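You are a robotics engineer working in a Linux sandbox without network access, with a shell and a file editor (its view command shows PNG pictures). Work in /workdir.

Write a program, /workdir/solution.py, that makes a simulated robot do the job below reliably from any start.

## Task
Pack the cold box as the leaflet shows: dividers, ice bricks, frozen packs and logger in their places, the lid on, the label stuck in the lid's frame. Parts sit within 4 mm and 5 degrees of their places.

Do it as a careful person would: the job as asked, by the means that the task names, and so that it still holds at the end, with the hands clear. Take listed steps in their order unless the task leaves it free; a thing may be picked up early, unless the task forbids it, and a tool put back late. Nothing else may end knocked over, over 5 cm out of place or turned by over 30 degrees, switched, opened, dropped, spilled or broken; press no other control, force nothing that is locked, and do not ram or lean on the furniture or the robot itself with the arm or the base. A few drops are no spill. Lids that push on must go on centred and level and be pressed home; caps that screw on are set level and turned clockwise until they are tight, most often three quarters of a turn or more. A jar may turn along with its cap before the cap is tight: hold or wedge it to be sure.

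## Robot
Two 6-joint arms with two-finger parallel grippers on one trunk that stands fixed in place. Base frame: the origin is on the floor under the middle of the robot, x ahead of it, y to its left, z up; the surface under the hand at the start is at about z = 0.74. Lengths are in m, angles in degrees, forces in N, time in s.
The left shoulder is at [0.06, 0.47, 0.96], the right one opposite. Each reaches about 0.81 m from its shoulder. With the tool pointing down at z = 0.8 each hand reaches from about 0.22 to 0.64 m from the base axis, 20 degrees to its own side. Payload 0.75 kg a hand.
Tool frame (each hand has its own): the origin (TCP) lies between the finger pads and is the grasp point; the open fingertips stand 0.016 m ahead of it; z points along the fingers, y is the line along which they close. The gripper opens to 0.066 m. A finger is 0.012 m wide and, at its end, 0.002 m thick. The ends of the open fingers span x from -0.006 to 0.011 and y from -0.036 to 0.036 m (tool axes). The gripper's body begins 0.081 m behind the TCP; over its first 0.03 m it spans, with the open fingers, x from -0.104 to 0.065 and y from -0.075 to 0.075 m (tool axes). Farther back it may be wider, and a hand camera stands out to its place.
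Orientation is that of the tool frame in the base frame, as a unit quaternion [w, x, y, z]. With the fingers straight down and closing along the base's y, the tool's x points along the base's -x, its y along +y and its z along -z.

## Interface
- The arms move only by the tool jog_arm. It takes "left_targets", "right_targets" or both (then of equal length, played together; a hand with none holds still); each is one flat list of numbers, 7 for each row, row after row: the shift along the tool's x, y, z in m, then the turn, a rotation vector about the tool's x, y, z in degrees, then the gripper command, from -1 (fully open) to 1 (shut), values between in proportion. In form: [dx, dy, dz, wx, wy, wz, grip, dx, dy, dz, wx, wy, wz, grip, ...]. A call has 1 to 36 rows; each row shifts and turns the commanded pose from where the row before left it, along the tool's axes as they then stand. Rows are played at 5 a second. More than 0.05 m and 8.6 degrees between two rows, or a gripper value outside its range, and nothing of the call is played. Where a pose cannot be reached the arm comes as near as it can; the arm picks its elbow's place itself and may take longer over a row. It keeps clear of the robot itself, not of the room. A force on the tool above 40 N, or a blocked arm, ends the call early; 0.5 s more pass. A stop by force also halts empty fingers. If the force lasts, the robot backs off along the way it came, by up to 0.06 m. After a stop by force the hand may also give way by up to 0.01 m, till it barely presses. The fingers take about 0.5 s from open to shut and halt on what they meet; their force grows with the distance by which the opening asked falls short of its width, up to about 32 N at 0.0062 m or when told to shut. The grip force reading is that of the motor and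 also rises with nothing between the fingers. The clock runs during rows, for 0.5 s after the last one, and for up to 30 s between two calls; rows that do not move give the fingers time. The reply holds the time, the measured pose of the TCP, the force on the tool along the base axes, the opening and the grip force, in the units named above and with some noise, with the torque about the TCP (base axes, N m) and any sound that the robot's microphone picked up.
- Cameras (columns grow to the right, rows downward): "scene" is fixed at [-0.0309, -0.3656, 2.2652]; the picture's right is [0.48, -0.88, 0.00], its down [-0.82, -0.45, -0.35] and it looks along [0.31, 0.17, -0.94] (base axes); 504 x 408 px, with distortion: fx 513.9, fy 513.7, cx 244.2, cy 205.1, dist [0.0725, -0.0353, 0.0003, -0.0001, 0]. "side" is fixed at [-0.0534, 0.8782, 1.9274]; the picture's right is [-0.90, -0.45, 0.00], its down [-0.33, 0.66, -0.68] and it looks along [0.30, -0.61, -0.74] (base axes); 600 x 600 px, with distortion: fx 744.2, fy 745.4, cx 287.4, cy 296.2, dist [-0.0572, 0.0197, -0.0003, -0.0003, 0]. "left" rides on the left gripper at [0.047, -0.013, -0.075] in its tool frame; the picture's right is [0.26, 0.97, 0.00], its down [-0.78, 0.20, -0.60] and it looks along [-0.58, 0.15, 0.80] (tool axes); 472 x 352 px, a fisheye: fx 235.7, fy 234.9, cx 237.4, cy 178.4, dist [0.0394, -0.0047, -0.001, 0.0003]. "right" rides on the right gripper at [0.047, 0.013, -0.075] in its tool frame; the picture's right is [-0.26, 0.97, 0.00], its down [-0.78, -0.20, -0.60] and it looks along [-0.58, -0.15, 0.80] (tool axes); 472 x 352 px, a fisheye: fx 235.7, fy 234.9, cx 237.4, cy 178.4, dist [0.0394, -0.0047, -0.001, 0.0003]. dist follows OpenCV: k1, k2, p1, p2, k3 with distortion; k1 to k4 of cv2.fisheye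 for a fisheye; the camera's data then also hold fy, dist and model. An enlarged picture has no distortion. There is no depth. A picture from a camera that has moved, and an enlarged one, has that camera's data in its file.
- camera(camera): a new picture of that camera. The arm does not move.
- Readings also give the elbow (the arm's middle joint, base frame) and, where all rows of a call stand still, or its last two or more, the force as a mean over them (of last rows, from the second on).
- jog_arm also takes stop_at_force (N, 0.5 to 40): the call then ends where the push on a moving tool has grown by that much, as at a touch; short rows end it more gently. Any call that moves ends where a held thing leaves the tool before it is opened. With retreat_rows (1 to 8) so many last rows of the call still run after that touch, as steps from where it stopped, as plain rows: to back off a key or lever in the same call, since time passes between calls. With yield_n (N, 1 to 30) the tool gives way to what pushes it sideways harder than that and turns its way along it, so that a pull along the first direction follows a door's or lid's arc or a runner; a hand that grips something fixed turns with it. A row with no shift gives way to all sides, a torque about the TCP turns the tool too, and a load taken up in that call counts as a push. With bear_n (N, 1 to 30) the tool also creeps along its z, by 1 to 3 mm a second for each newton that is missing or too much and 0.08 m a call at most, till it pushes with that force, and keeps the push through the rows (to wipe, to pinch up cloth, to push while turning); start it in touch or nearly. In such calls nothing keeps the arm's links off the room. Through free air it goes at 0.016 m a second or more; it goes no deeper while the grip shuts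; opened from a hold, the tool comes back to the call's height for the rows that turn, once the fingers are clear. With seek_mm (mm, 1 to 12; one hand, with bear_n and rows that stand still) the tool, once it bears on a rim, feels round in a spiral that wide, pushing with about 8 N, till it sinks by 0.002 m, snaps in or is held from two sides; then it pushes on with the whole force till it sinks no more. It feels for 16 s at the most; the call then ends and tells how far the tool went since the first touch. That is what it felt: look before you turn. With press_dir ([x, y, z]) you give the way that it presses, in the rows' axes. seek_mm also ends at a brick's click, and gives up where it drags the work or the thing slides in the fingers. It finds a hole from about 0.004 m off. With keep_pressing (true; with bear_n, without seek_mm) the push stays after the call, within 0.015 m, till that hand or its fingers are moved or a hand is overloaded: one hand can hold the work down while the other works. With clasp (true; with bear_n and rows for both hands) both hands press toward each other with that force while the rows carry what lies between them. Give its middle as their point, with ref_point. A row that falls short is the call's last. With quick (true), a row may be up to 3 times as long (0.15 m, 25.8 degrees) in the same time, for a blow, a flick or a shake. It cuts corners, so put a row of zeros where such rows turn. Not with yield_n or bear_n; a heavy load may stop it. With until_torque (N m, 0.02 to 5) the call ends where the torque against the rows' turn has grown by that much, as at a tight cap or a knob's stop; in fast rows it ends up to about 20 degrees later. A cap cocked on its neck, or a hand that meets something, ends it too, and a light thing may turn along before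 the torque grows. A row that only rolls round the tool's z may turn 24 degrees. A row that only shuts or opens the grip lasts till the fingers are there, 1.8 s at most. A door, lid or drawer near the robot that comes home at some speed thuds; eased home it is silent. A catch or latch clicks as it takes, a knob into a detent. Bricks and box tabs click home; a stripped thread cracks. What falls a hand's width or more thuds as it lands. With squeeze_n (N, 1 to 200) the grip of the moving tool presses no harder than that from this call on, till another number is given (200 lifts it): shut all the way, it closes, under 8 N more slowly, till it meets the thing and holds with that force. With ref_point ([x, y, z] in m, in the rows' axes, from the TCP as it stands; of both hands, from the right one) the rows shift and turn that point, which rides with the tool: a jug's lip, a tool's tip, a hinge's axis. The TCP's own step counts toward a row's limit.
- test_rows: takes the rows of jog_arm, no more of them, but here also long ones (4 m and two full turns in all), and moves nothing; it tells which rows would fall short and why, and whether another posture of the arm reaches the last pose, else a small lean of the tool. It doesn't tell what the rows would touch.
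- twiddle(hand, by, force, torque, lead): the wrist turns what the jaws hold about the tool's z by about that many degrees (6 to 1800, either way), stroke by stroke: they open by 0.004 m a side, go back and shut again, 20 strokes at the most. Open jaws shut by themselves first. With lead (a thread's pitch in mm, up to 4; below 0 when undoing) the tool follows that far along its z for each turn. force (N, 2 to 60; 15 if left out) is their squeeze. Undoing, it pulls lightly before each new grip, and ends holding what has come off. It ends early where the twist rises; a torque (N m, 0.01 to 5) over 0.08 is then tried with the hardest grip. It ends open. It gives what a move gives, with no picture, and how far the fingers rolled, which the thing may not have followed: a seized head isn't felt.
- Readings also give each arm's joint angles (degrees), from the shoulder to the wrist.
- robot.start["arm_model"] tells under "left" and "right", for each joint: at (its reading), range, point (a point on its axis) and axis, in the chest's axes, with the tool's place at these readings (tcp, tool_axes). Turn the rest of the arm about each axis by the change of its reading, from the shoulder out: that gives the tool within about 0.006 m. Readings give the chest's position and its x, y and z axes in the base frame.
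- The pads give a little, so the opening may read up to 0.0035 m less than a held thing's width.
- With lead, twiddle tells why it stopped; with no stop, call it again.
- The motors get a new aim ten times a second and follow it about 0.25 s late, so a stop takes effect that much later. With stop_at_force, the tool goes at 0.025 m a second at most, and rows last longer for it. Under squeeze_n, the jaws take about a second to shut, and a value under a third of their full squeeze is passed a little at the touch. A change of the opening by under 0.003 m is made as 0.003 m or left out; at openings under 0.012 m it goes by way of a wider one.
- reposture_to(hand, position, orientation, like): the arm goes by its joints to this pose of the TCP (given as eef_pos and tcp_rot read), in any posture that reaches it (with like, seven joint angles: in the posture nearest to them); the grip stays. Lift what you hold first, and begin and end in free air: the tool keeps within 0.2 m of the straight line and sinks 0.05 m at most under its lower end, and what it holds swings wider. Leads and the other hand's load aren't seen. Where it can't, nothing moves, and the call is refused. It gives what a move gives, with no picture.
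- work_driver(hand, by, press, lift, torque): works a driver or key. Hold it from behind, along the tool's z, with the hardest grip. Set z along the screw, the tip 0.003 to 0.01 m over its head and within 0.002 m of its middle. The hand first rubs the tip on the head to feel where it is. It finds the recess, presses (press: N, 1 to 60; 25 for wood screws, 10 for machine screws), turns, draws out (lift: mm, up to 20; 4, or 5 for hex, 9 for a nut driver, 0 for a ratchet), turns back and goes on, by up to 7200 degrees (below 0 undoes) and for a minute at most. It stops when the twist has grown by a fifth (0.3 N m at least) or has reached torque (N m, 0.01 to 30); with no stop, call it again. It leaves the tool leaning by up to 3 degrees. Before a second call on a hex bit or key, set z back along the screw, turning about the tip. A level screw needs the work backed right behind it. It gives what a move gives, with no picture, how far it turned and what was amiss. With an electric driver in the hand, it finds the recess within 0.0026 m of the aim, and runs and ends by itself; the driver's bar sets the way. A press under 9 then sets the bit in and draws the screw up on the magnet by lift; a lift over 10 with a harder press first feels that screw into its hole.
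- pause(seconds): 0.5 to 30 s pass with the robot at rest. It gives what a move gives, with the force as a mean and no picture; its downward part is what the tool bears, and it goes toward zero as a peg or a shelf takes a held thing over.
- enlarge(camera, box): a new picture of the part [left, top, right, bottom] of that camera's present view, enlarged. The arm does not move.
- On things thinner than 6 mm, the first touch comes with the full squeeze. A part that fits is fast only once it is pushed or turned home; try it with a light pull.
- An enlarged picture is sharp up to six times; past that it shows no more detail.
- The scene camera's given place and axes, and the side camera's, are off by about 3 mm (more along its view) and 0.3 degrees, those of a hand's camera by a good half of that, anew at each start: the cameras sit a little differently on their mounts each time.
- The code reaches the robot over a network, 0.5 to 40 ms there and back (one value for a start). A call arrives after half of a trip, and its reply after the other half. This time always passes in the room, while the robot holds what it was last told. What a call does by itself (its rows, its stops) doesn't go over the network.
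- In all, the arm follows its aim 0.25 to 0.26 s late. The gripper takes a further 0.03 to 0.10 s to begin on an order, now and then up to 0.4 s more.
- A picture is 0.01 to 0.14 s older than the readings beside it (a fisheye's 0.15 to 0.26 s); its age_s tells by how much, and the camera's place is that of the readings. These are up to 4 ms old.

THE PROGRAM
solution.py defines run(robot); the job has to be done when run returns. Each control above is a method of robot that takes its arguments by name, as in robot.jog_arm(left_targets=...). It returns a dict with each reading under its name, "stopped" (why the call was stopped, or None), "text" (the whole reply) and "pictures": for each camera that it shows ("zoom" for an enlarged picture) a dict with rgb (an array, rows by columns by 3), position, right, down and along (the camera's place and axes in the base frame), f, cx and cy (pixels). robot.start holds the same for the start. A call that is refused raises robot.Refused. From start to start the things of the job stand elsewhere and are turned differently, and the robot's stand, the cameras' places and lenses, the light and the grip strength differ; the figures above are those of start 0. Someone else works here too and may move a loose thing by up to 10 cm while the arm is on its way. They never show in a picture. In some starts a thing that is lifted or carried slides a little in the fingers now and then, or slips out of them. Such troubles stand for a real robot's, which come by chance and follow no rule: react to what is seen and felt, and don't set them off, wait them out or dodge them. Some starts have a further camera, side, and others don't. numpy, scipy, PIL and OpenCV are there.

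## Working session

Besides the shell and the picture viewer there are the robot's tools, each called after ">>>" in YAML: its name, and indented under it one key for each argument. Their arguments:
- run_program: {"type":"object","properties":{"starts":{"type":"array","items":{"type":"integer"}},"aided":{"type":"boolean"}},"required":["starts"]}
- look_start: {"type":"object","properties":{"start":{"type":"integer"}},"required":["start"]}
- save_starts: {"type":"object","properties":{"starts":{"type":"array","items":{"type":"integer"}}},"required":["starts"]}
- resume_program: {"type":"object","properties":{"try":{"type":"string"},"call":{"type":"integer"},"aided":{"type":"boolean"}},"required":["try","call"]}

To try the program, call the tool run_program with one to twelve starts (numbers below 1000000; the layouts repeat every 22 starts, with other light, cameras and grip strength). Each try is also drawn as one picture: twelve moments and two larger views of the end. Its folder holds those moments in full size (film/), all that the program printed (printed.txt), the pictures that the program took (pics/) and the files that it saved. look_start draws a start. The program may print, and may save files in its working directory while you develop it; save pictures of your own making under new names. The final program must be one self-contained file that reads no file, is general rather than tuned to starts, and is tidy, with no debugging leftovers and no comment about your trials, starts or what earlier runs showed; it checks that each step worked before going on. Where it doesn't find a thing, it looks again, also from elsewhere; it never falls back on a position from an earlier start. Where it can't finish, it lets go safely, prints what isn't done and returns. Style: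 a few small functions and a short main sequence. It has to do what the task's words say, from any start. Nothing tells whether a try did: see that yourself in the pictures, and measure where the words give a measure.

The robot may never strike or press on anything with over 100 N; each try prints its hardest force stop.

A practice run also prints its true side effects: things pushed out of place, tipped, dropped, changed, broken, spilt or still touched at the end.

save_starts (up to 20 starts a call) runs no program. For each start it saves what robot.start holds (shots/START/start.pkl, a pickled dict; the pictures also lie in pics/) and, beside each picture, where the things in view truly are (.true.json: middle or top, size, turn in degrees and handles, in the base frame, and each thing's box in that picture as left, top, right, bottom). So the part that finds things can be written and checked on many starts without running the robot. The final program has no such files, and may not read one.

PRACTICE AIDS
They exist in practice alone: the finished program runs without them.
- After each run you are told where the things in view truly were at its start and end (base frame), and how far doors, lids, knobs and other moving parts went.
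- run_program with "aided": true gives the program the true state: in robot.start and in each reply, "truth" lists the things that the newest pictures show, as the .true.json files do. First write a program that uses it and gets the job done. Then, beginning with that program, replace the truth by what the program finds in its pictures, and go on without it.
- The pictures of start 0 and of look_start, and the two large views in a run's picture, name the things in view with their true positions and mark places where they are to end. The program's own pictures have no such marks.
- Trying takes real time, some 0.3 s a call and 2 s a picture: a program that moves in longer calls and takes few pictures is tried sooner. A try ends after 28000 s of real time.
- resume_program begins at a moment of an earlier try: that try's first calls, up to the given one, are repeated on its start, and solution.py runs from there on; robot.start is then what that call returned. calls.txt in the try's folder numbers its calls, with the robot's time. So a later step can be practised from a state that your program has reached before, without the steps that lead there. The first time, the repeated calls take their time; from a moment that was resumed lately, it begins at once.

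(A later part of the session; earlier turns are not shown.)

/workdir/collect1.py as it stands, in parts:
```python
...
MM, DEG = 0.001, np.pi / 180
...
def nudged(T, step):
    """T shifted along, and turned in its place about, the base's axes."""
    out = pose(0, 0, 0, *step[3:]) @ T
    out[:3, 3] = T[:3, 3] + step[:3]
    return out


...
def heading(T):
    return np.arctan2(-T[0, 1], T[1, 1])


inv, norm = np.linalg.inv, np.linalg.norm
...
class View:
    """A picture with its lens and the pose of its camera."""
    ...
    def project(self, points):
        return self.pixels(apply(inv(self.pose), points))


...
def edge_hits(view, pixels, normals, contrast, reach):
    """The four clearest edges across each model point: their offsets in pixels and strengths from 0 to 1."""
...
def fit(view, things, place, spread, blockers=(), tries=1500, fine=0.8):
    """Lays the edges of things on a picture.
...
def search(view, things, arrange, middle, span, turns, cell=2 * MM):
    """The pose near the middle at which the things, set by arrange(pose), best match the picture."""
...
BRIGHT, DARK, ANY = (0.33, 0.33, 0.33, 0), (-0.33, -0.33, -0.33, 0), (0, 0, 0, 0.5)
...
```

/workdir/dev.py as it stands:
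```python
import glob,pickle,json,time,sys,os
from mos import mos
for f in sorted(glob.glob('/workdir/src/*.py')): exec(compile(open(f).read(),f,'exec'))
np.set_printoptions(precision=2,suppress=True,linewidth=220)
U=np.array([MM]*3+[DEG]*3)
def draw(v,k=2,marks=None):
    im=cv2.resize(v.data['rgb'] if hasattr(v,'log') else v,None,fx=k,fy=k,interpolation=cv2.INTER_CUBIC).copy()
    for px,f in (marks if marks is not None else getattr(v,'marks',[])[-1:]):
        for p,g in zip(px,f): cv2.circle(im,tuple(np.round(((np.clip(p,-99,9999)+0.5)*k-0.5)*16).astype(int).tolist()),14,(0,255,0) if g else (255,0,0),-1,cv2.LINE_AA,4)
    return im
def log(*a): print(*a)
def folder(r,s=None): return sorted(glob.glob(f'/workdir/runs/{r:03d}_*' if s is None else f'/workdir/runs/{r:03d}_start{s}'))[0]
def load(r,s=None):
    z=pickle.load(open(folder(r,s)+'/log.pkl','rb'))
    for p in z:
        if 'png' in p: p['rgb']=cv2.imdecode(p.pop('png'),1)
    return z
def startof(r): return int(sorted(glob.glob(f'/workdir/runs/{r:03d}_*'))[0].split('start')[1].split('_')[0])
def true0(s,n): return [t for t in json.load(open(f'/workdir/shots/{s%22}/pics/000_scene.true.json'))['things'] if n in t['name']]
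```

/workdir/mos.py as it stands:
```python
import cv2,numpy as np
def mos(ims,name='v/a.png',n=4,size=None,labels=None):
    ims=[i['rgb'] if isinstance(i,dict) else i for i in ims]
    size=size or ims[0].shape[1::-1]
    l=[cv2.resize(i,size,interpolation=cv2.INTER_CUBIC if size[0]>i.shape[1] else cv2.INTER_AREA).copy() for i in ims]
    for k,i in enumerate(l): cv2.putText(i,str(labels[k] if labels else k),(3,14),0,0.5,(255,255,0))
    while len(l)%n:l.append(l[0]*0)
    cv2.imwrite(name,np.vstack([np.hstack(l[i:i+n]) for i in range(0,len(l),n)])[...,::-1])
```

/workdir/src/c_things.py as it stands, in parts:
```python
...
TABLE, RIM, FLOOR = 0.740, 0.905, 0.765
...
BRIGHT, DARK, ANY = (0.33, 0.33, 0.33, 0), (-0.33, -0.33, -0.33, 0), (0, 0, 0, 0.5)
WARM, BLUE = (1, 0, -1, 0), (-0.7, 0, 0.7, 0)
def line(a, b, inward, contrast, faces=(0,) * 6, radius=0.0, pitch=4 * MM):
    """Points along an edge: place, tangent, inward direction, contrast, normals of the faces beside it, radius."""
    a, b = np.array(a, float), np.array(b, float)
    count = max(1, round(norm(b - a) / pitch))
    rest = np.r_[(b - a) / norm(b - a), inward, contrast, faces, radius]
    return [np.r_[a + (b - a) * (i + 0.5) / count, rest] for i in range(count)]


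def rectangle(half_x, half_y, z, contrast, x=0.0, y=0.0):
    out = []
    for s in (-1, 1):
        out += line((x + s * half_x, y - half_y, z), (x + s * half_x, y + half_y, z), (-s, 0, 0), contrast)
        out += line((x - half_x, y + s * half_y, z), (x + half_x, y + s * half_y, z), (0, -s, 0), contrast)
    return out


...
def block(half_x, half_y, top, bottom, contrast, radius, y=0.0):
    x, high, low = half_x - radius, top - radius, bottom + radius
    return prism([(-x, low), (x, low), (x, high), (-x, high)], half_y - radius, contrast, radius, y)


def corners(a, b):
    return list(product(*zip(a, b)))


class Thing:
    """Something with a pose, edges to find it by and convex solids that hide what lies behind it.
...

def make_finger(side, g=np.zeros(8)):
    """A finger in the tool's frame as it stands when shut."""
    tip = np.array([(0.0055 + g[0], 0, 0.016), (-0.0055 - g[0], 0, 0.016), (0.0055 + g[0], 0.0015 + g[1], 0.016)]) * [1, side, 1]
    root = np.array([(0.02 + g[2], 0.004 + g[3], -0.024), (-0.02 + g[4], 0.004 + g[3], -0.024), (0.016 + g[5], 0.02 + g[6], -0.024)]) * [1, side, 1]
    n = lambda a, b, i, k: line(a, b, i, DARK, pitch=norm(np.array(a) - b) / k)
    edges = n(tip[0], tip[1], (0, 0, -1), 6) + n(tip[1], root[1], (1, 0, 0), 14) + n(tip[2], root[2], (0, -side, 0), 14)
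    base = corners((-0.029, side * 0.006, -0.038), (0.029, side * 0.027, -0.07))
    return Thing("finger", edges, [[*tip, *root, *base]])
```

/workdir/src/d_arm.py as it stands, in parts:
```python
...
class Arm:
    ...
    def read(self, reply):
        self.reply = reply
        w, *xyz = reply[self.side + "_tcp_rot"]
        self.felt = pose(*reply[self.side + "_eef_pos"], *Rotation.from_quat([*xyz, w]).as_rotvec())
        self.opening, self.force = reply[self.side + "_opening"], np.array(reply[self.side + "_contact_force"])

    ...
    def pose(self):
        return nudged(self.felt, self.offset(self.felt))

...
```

View /workdir/v/a.png

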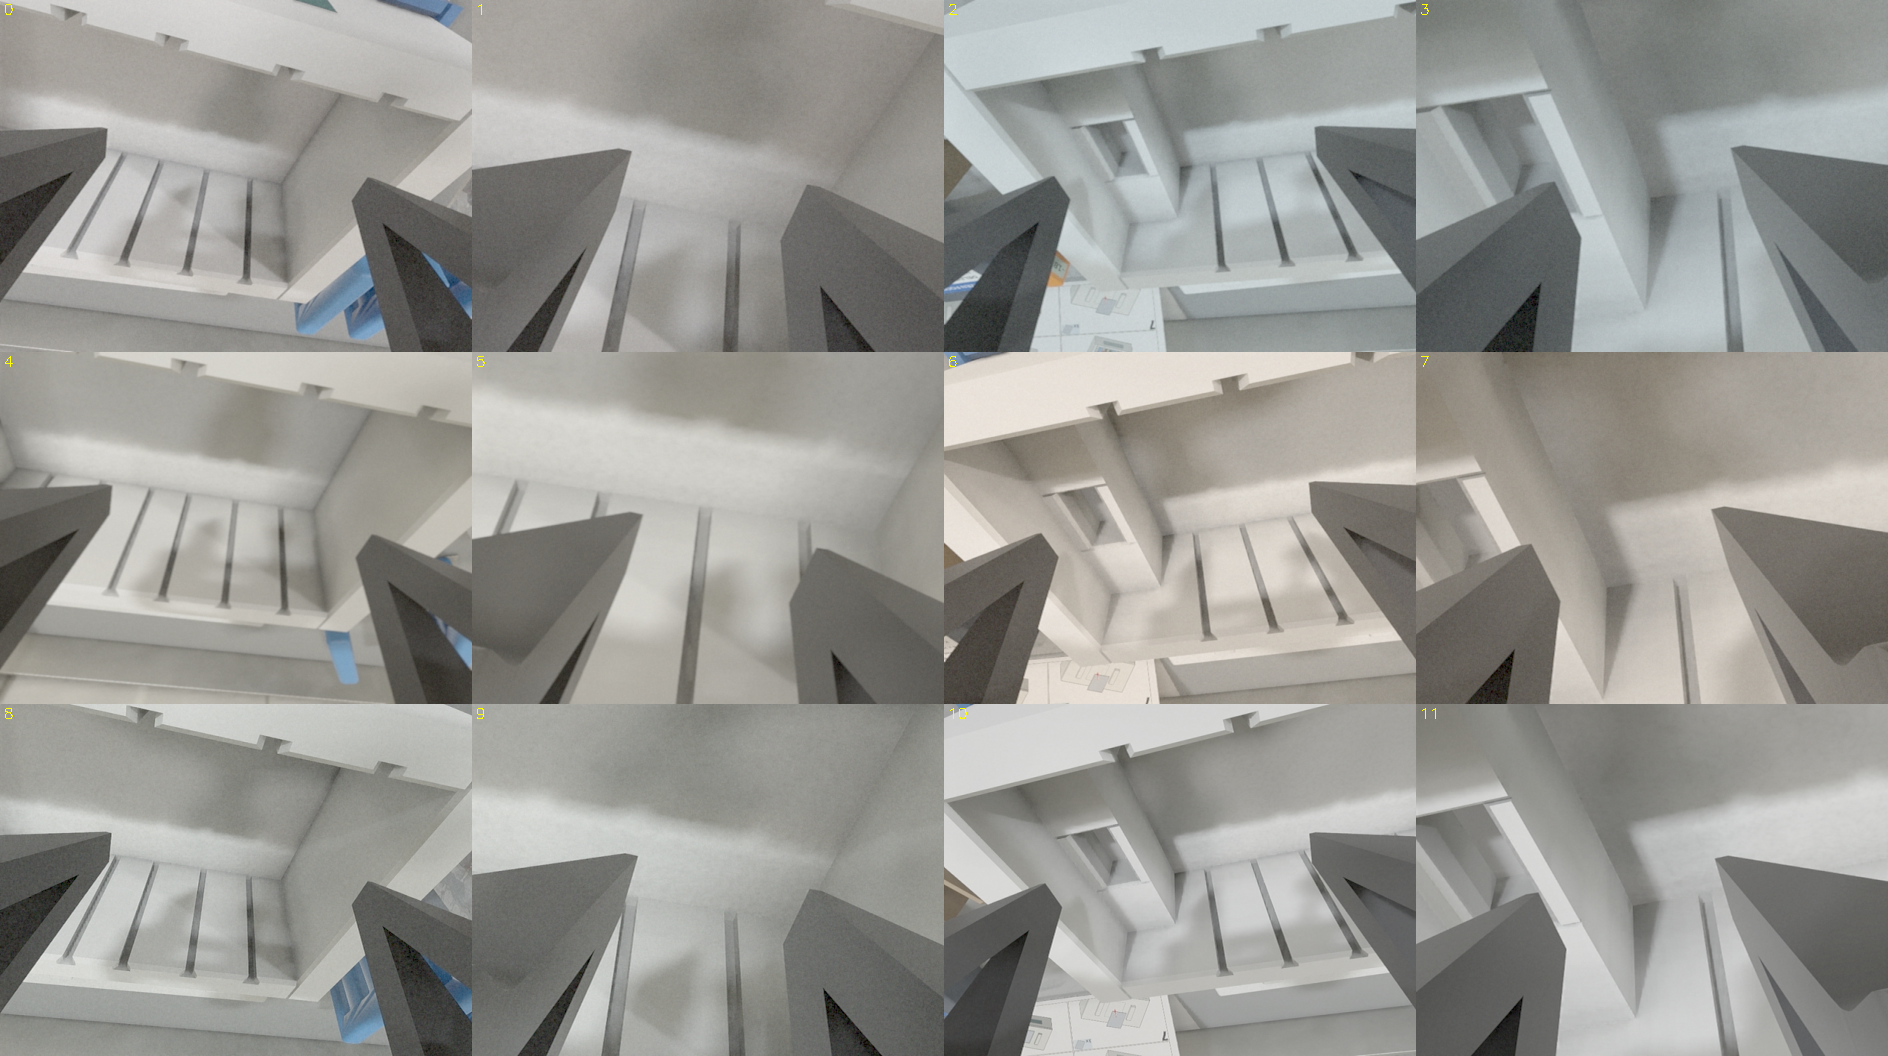

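```bash
cd /workdir && cat > t1.py <<'EOF'
from dev import *
from scipy.optimize import least_squares
D=[]
for k,s in enumerate((0,2,3,4,5,6,7,9)):
    for p in load(10,s):
        if p['tag']=='fing':
            v=View(p); D.append((2*k+(p['cam']=='right'),v,inv(p['felt'])@v.pose,p['op']))
def pts(g,side,op):
    g=g*MM
    A=np.array([0.0055+g[0],g[1],0.016+g[2]]);B=np.array([-0.0055+g[3],g[1],0.016+g[2]]);C=A+[0,0.0015+g[4],0]
    R1=np.array([-0.02+g[5],0.004+g[6],-0.014]);R2=np.array([0.016+g[7],0.015+g[8],-0.014])
    out=[];tan=[];inw=[]
    for a,b,i,n,lo,hi in((A,B,(0,0,-1),6,.1,.9),(B,R1,(1,0,0),10,.05,.8),(C,R2,(0,-1,0),10,.05,.7)):
        for t in np.linspace(lo,hi,n): out.append(a+(b-a)*t+[0,op/2,0]);tan.append((b-a)/norm(b-a));inw.append(i)
    m=np.array([1,side,1]);return np.array(out)*m,np.array(tan)*m,np.array(inw)*m
def allp(g,op): return [np.r_[a,b] for a,b in zip(pts(g,1,op),pts(g,-1,op))]
def px(v,M,m,P):
    v.pose=nudged(M,m*U);return v.project(P)
x=np.zeros(9+16*6)
for it,reach in enumerate((40,20,8,5)):
    H=[]
    for k,v,M,op in D:
        P,T,I=allp(x[:9],op);m=x[9+6*k:15+6*k]
        p=px(v,M,m,P);t=px(v,M,m,P+T*1e-4)-p;i=px(v,M,m,P+I*1e-4)-p
        n=t[:,::-1]*[1,-1]/norm(t,axis=1)[:,None];n*=np.sign((n*i).sum(1))[:,None]
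        o,s=edge_hits(v,p,n,np.tile(np.array(DARK)*0.2,(len(p),1)),reach)
        H.append((p+n*o[:,:1],n,s[:,0]>0.15))
    def res(x):
        r=[((px(v,M,x[9+6*k:15+6*k],allp(x[:9],op)[0])-h)*n).sum(1)*ok*400/v.data['f'] for (k,v,M,op),(h,n,ok) in zip(D,H)]
        return np.r_[np.concatenate(r),(x[9:].reshape(-1,6)/[2,2,2,.2,.2,.2]).ravel()*0.5,x[:9]*[.01,.01,3,.01,.01,.01,.01,.01,.01]]
    r=least_squares(res,x,loss='cauchy' if it else 'soft_l1',f_scale=1,max_nfev=15);x=r.x
    print(x[:9],np.median(abs(r.fun)))
print(x[9:].reshape(-1,12))
ims=[]
for (k,v,M,op),(h,n,ok) in list(zip(D,H))[:4]:
    ims.append(draw(v,1,[(px(v,M,x[9+6*k:15+6*k],allp(x[:9],op)[0]),ok)]))
mos(ims)
EOF
time python t1.py
```

```text
[ 3.6  -0.19  0.08  4.83  0.45  3.57  1.02 -1.39  2.51] 0.5221677667605422
[ 2.94 -0.08 -0.63  4.23  0.73  8.09 -1.1  -1.49 -0.73] 0.18032177925064885
[ 3.   -0.09  0.03  4.27  0.64  7.89 -1.07 -1.42  0.06] 0.13658366392034382
[ 3.03 -0.1   0.02  4.3   0.65  8.03 -1.14 -1.4   0.07] 0.12199855947202799
[[ 0.32  1.65 -0.75 -0.06 -0.12 -0.12 -0.62 -1.86 -1.53  0.11  0.01 -0.22]
 [ 1.71 -1.81 -0.5  -0.35 -0.02 -0.09 -0.26  2.62 -4.84  0.3  -0.    0.15]
 [ 0.11  0.11  0.21 -0.06  0.09 -0.09 -1.07  2.12  1.98  0.07 -0.01  0.18]
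 [ 0.05  2.3  -1.94  0.36  0.    0.13  1.03 -0.52  1.27 -0.08 -0.14 -0.17]
 [-0.09  0.28 -1.97 -0.37  0.13 -0.13 -0.16  1.05  0.56  0.19 -0.02  0.27]
 [ 3.19 -0.74 -1.15  0.1  -0.02 -0.26 -3.63  1.06  1.78  0.59 -0.03  0.5 ]
 [ 2.04 -0.81 -0.38 -0.1  -0.05  0.05 -2.29 -0.73  2.07  0.54 -0.08 -0.03]
 [-1.66 -0.8   0.79 -0.43  0.18 -0.63  0.8   1.86 -1.91  0.07  0.08  0.2 ]]
real	0m56.125s
user	0m59.847s
sys	0m0.120s
```

View /workdir/v/a.png

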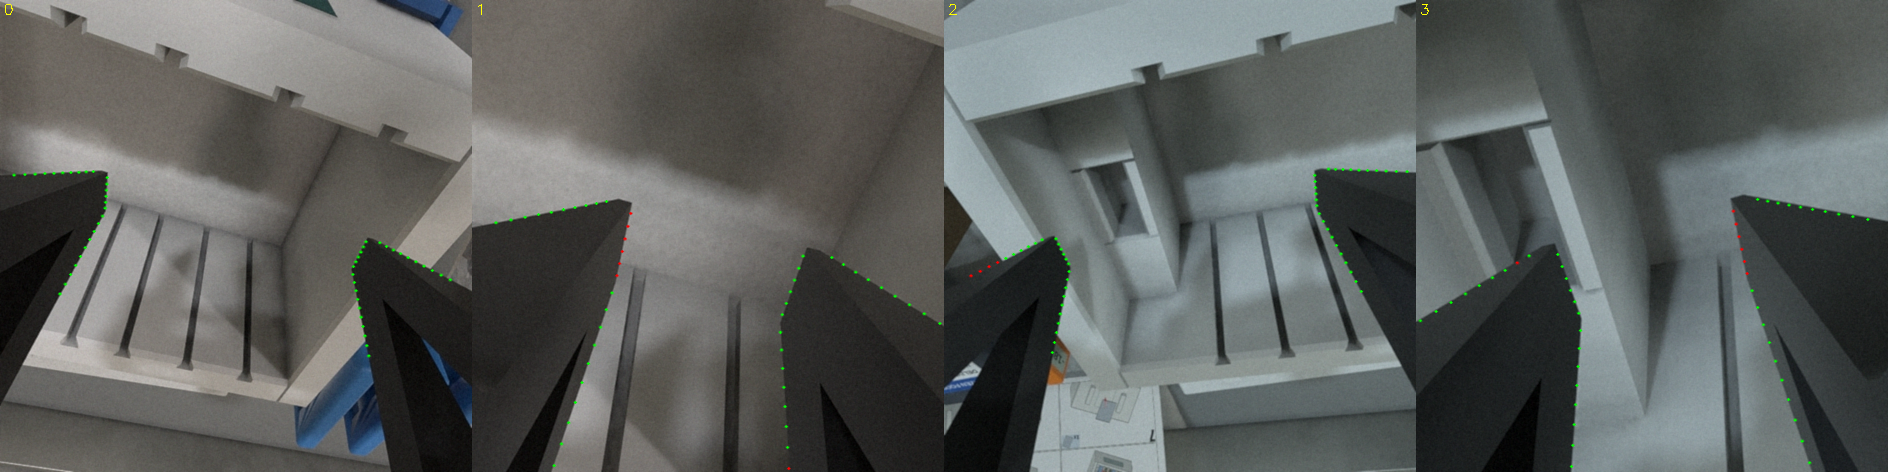

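```bash
cd /workdir && python - <<'EOF'
s=open('src/c_things.py').read()
a=s.index("def make_finger")
s=s[:a]+'''def make_finger(side):
    """A finger in the tool's frame as it stands when shut."""
    front, back, outer, low_back, low_outer = np.array([(8.5, 0, 16), (-1.2, 0, 16), (8.5, 2.1, 16), (-9.8, 2.3, -8), (13.1, 11.9, -6.5)]) * [MM, side * MM, MM]
    edges = line(front, back, (0, 0, -1), DARK, pitch=1.5 * MM) + line(back, low_back, (1, 0, 0), DARK, pitch=2 * MM)
    edges += line(outer, low_outer, (0, -side, 0), DARK, pitch=2 * MM)
    root = corners((-0.025, side * 0.005, -0.036), (0.026, side * 0.029, -0.07))
    return Thing("finger", edges, [[front, back, outer, *root]])
'''
open('src/c_things.py','w').write(s)
EOF
python -c "
from dev import *
ims=[];h=[]
for s in (0,2,3,4,5,6,7,9):
    z=[p for p in load(10,s) if p['tag']=='pack']
    ims.append(z[0]);h.append(z[1+s%2])
mos(ims+h,n=4,size=(480,370))
"
```

```text
(no output)
```

View /workdir/v/a.png

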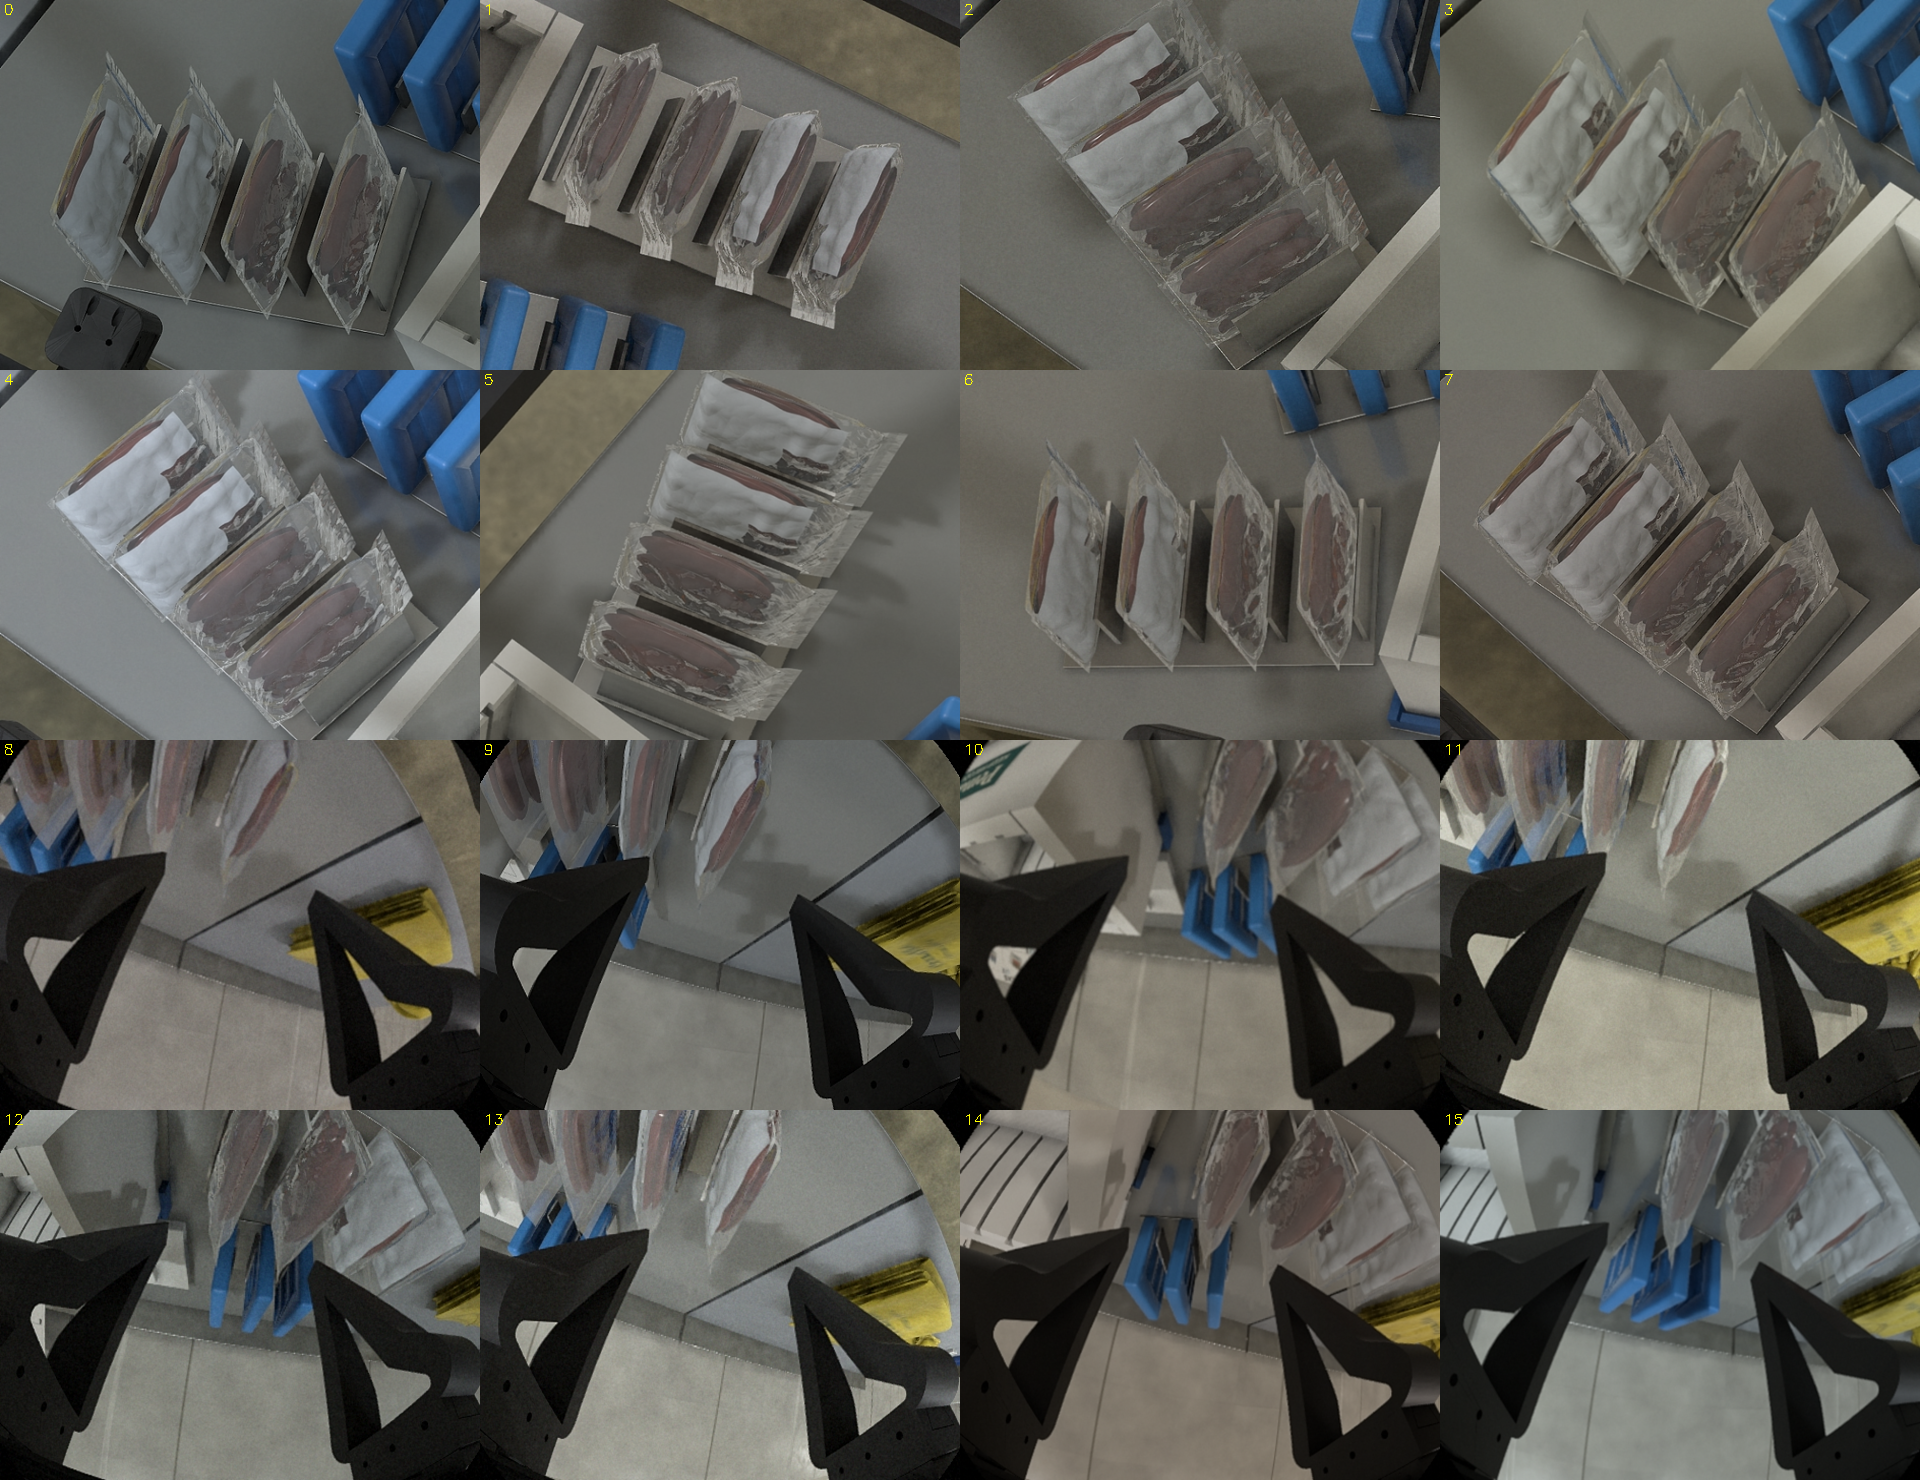

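```bash
cd /workdir && python - <<'EOF'
s=open('src/c_things.py').read()
a=s.index("def make_finger")
s=s[:a]+'''def make_lid():
    edges, plate = block(0.100, 0.159, 0, -0.020, ANY, 0.003)
    edges += rectangle(0.062, 0.043, 0, DARK) + rectangle(0.0605, 0.0415, 0, BRIGHT)
    handles = [block(0.05, 0.011, 0.022, -0.004, ANY, 0.003, y) for y in (-0.085, 0.085)]
    return Thing("lid", edges + handles[0][0] + handles[1][0], [plate, handles[0][1], handles[1][1]])


def make_label():
    x, y, band = 0.057, 0.038, 0.036
    edges = line((-x, -y, 0), (-x, y, 0), (1, 0, 0), BRIGHT) + rectangle((x - band) / 2, y, 0, BLUE, x=(x + band) / 2)
    for s in (-1, 1):
        edges += line((-x, s * y, 0), (band, s * y, 0), (0, -s, 0), BRIGHT)
    return Thing("label", edges, [])


'''+s[a:]
open('src/c_things.py','w').write(s)
EOF
cat > t2.py <<'EOF'
from dev import *
K=dict(box=(make_box,1,0,RIM,'mid',(0.52,0),0.2,12),divider=(make_divider,6,0.04,0.854,'rgt',(0.48,-0.34),0.2,45),brick=(make_brick,3,0.058,0.866,'lft',(0.5,0.32),0.2,45),
 logger=(make_logger,1,0,0.825,'rgt',(0.5,-0.3),0.2,45),lid=(make_lid,1,0,0.768,'mid',(0.52,0),0.2,12),label=(make_label,1,0,0.815,'rgt',(0.48,-0.34),0.2,45))
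ims=[];W={}
for s in (0,2,3,4,5,6,7,9):
    z={p['tag']:p for p in load(10,s) if p['cam']=='scene'};W[s]={}
    for n,(mk,c,pitch,top,tag,mid,span,tr) in K.items():
        th=[mk() for _ in range(c)]
        def arr(T):
            for i,t in enumerate(th): t.pose=T@pose(y=pitch*(i-(c-1)/2))
        t0=time.time()
        T=search(View(z[tag]),th,arr,np.array([*mid,top]),span,np.arange(-tr,tr+.1,3)*DEG,cell=3*MM);t1=time.time()
        v=View(z[n]);u,C,sc=fit(v,th,lambda u:arr(T@pose(u[0],u[1],rz=u[2])),[3*MM,3*MM,2*DEG],tries=300,fine=1.0)
        T=T@pose(u[0],u[1],rz=u[2]);W[s][n]=T
        tt=true0(s,n if n!='box' else 'xx')
        e=np.r_[T[:2,3]*1000,heading(T)/DEG]-(np.r_[np.mean([t['centre'][:2] for t in tt],0)*1000,tt[0]['yaw']+90] if tt else [413,-15,0])
        print(s,n,e.round(1),np.array(sc)[:,0],len(tt),round(t1-t0,1))
        if s in(3,6): ims.append(draw(v,1))
pickle.dump(W,open('W.pkl','wb'))
mos(ims,n=4,size=(470,380))
EOF
python t2.py
```

```text
0 box [-9.  -2.5 -0. ] [0.97] 0 0.7
0 divider [-6.8 -1.6  0.1] [0.85 0.8  0.85 1.   0.91 0.9 ] 6 1.4
0 brick [-9.1 -4.7  0.7] [0.63 0.67 0.6 ] 3 0.6
0 logger [-6.9 -2.1  0.3] [1.] 1 0.5
0 lid [-6.8 -1.3 -0.3] [0.84] 1 0.8
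0 label [-7.1 -1.4 -0.3] [0.83] 1 0.9
2 box [-4.7 -5.6  0.1] [0.95] 0 0.8
2 divider [-2.5 -6.1  0.2] [0.82 0.88 0.88 0.88 0.84 0.84] 6 1.5
2 brick [-3.6 -5.8  0.4] [0.69 0.61 0.62] 3 0.7
2 logger [-2.4 -5.1 -0.8] [0.98] 1 0.5
2 lid [-2.7 -5.6  0.1] [1.] 1 0.9
2 label [-1.9 -5.4  0.2] [0.83] 1 0.9
3 box [ 3.3  5.4 -0.4] [0.93] 0 0.6
3 divider [3.1 5.4 0.1] [0.79 0.94 0.98 0.97 0.78 0.91] 6 1.5
3 brick [7.9 4.8 0. ] [0.73 0.73 0.73] 3 0.6
3 logger [4.7 4.4 0.6] [0.97] 1 0.5
3 lid [ 7.4  5.5 -0.5] [0.85] 1 0.8
3 label [ 4.   4.  -0.4] [0.83] 1 0.9
4 box [ 4.6 -2.8  0. ] [0.92] 0 0.6
4 divider [ 7.1 -3.5 -0.3] [0.73 0.92 0.96 0.87 0.77 0.81] 6 1.4
4 brick [ 6.9 -3.2  1.1] [0.64 0.75 0.58] 3 0.6
4 logger [ 8.8 -3.1  0.9] [1.] 1 0.5
4 lid [ 9.1 -1.5  0. ] [0.86] 1 0.8
4 label [ 9.2 -4.5  0. ] [0.81] 1 0.9
5 box [ 0.6 -1.   0.3] [0.94] 0 0.6
5 divider [ 4.8 -0.7  0.4] [0.8  0.8  0.85 0.87 0.85 0.93] 6 1.4
5 brick [ 0.1 -1.7  1. ] [0.55 0.63 0.61] 3 0.6
5 logger [ 4.5 -0.6  0.9] [0.89] 1 0.5
5 lid [4.4 1.1 0.1] [0.85] 1 0.8
5 label [4.8 0.1 0.5] [0.83] 1 0.9
6 box [ 1.3  0.1 -0.2] [0.94] 0 0.7
6 divider [ 2.2 -0.9 -0.7] [0.75 0.75 0.75 0.74 0.77 0.95] 6 1.5
6 brick [ 5.2  0.8 -0.4] [0.76 0.73 0.95] 3 0.6
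6 logger [ 3.5 -1.5 -0.1] [0.92] 1 0.5
6 lid [ 4.7 -0.2 -0.3] [0.99] 1 0.8
6 label [ 3.  -2.4  0.2] [0.83] 1 0.9
7 box [-3.6 -1.1 -0.1] [0.97] 0 0.6
7 divider [-1.9  0.2  0.2] [0.8  0.87 0.87 0.82 0.8  0.77] 6 1.4
7 brick [-2.9 -3.9 -0.2] [0.75 0.87 0.76] 3 0.6
7 logger [-2.3 -1.1 -3.1] [0.83] 1 0.5
7 lid [-1.  -1.  -0.4] [0.8] 1 0.8
7 label [-2.1 -0.8 -0.6] [0.83] 1 0.9
9 box [-6.4  5.5 -0.1] [0.92] 0 0.6
9 divider [-4.7  5.4 -0.1] [0.77 0.78 0.8  0.92 0.89 0.94] 6 1.4
9 brick [-5.   4.6  0.6] [0.52 0.88 0.87] 3 0.6
9 logger [-5.5  6.  -0. ] [0.91] 1 0.5
9 lid [-4.5  6.1 -0.1] [0.95] 1 0.8
9 label [-4.7  5.6 -0. ] [0.83] 1 0.9
```

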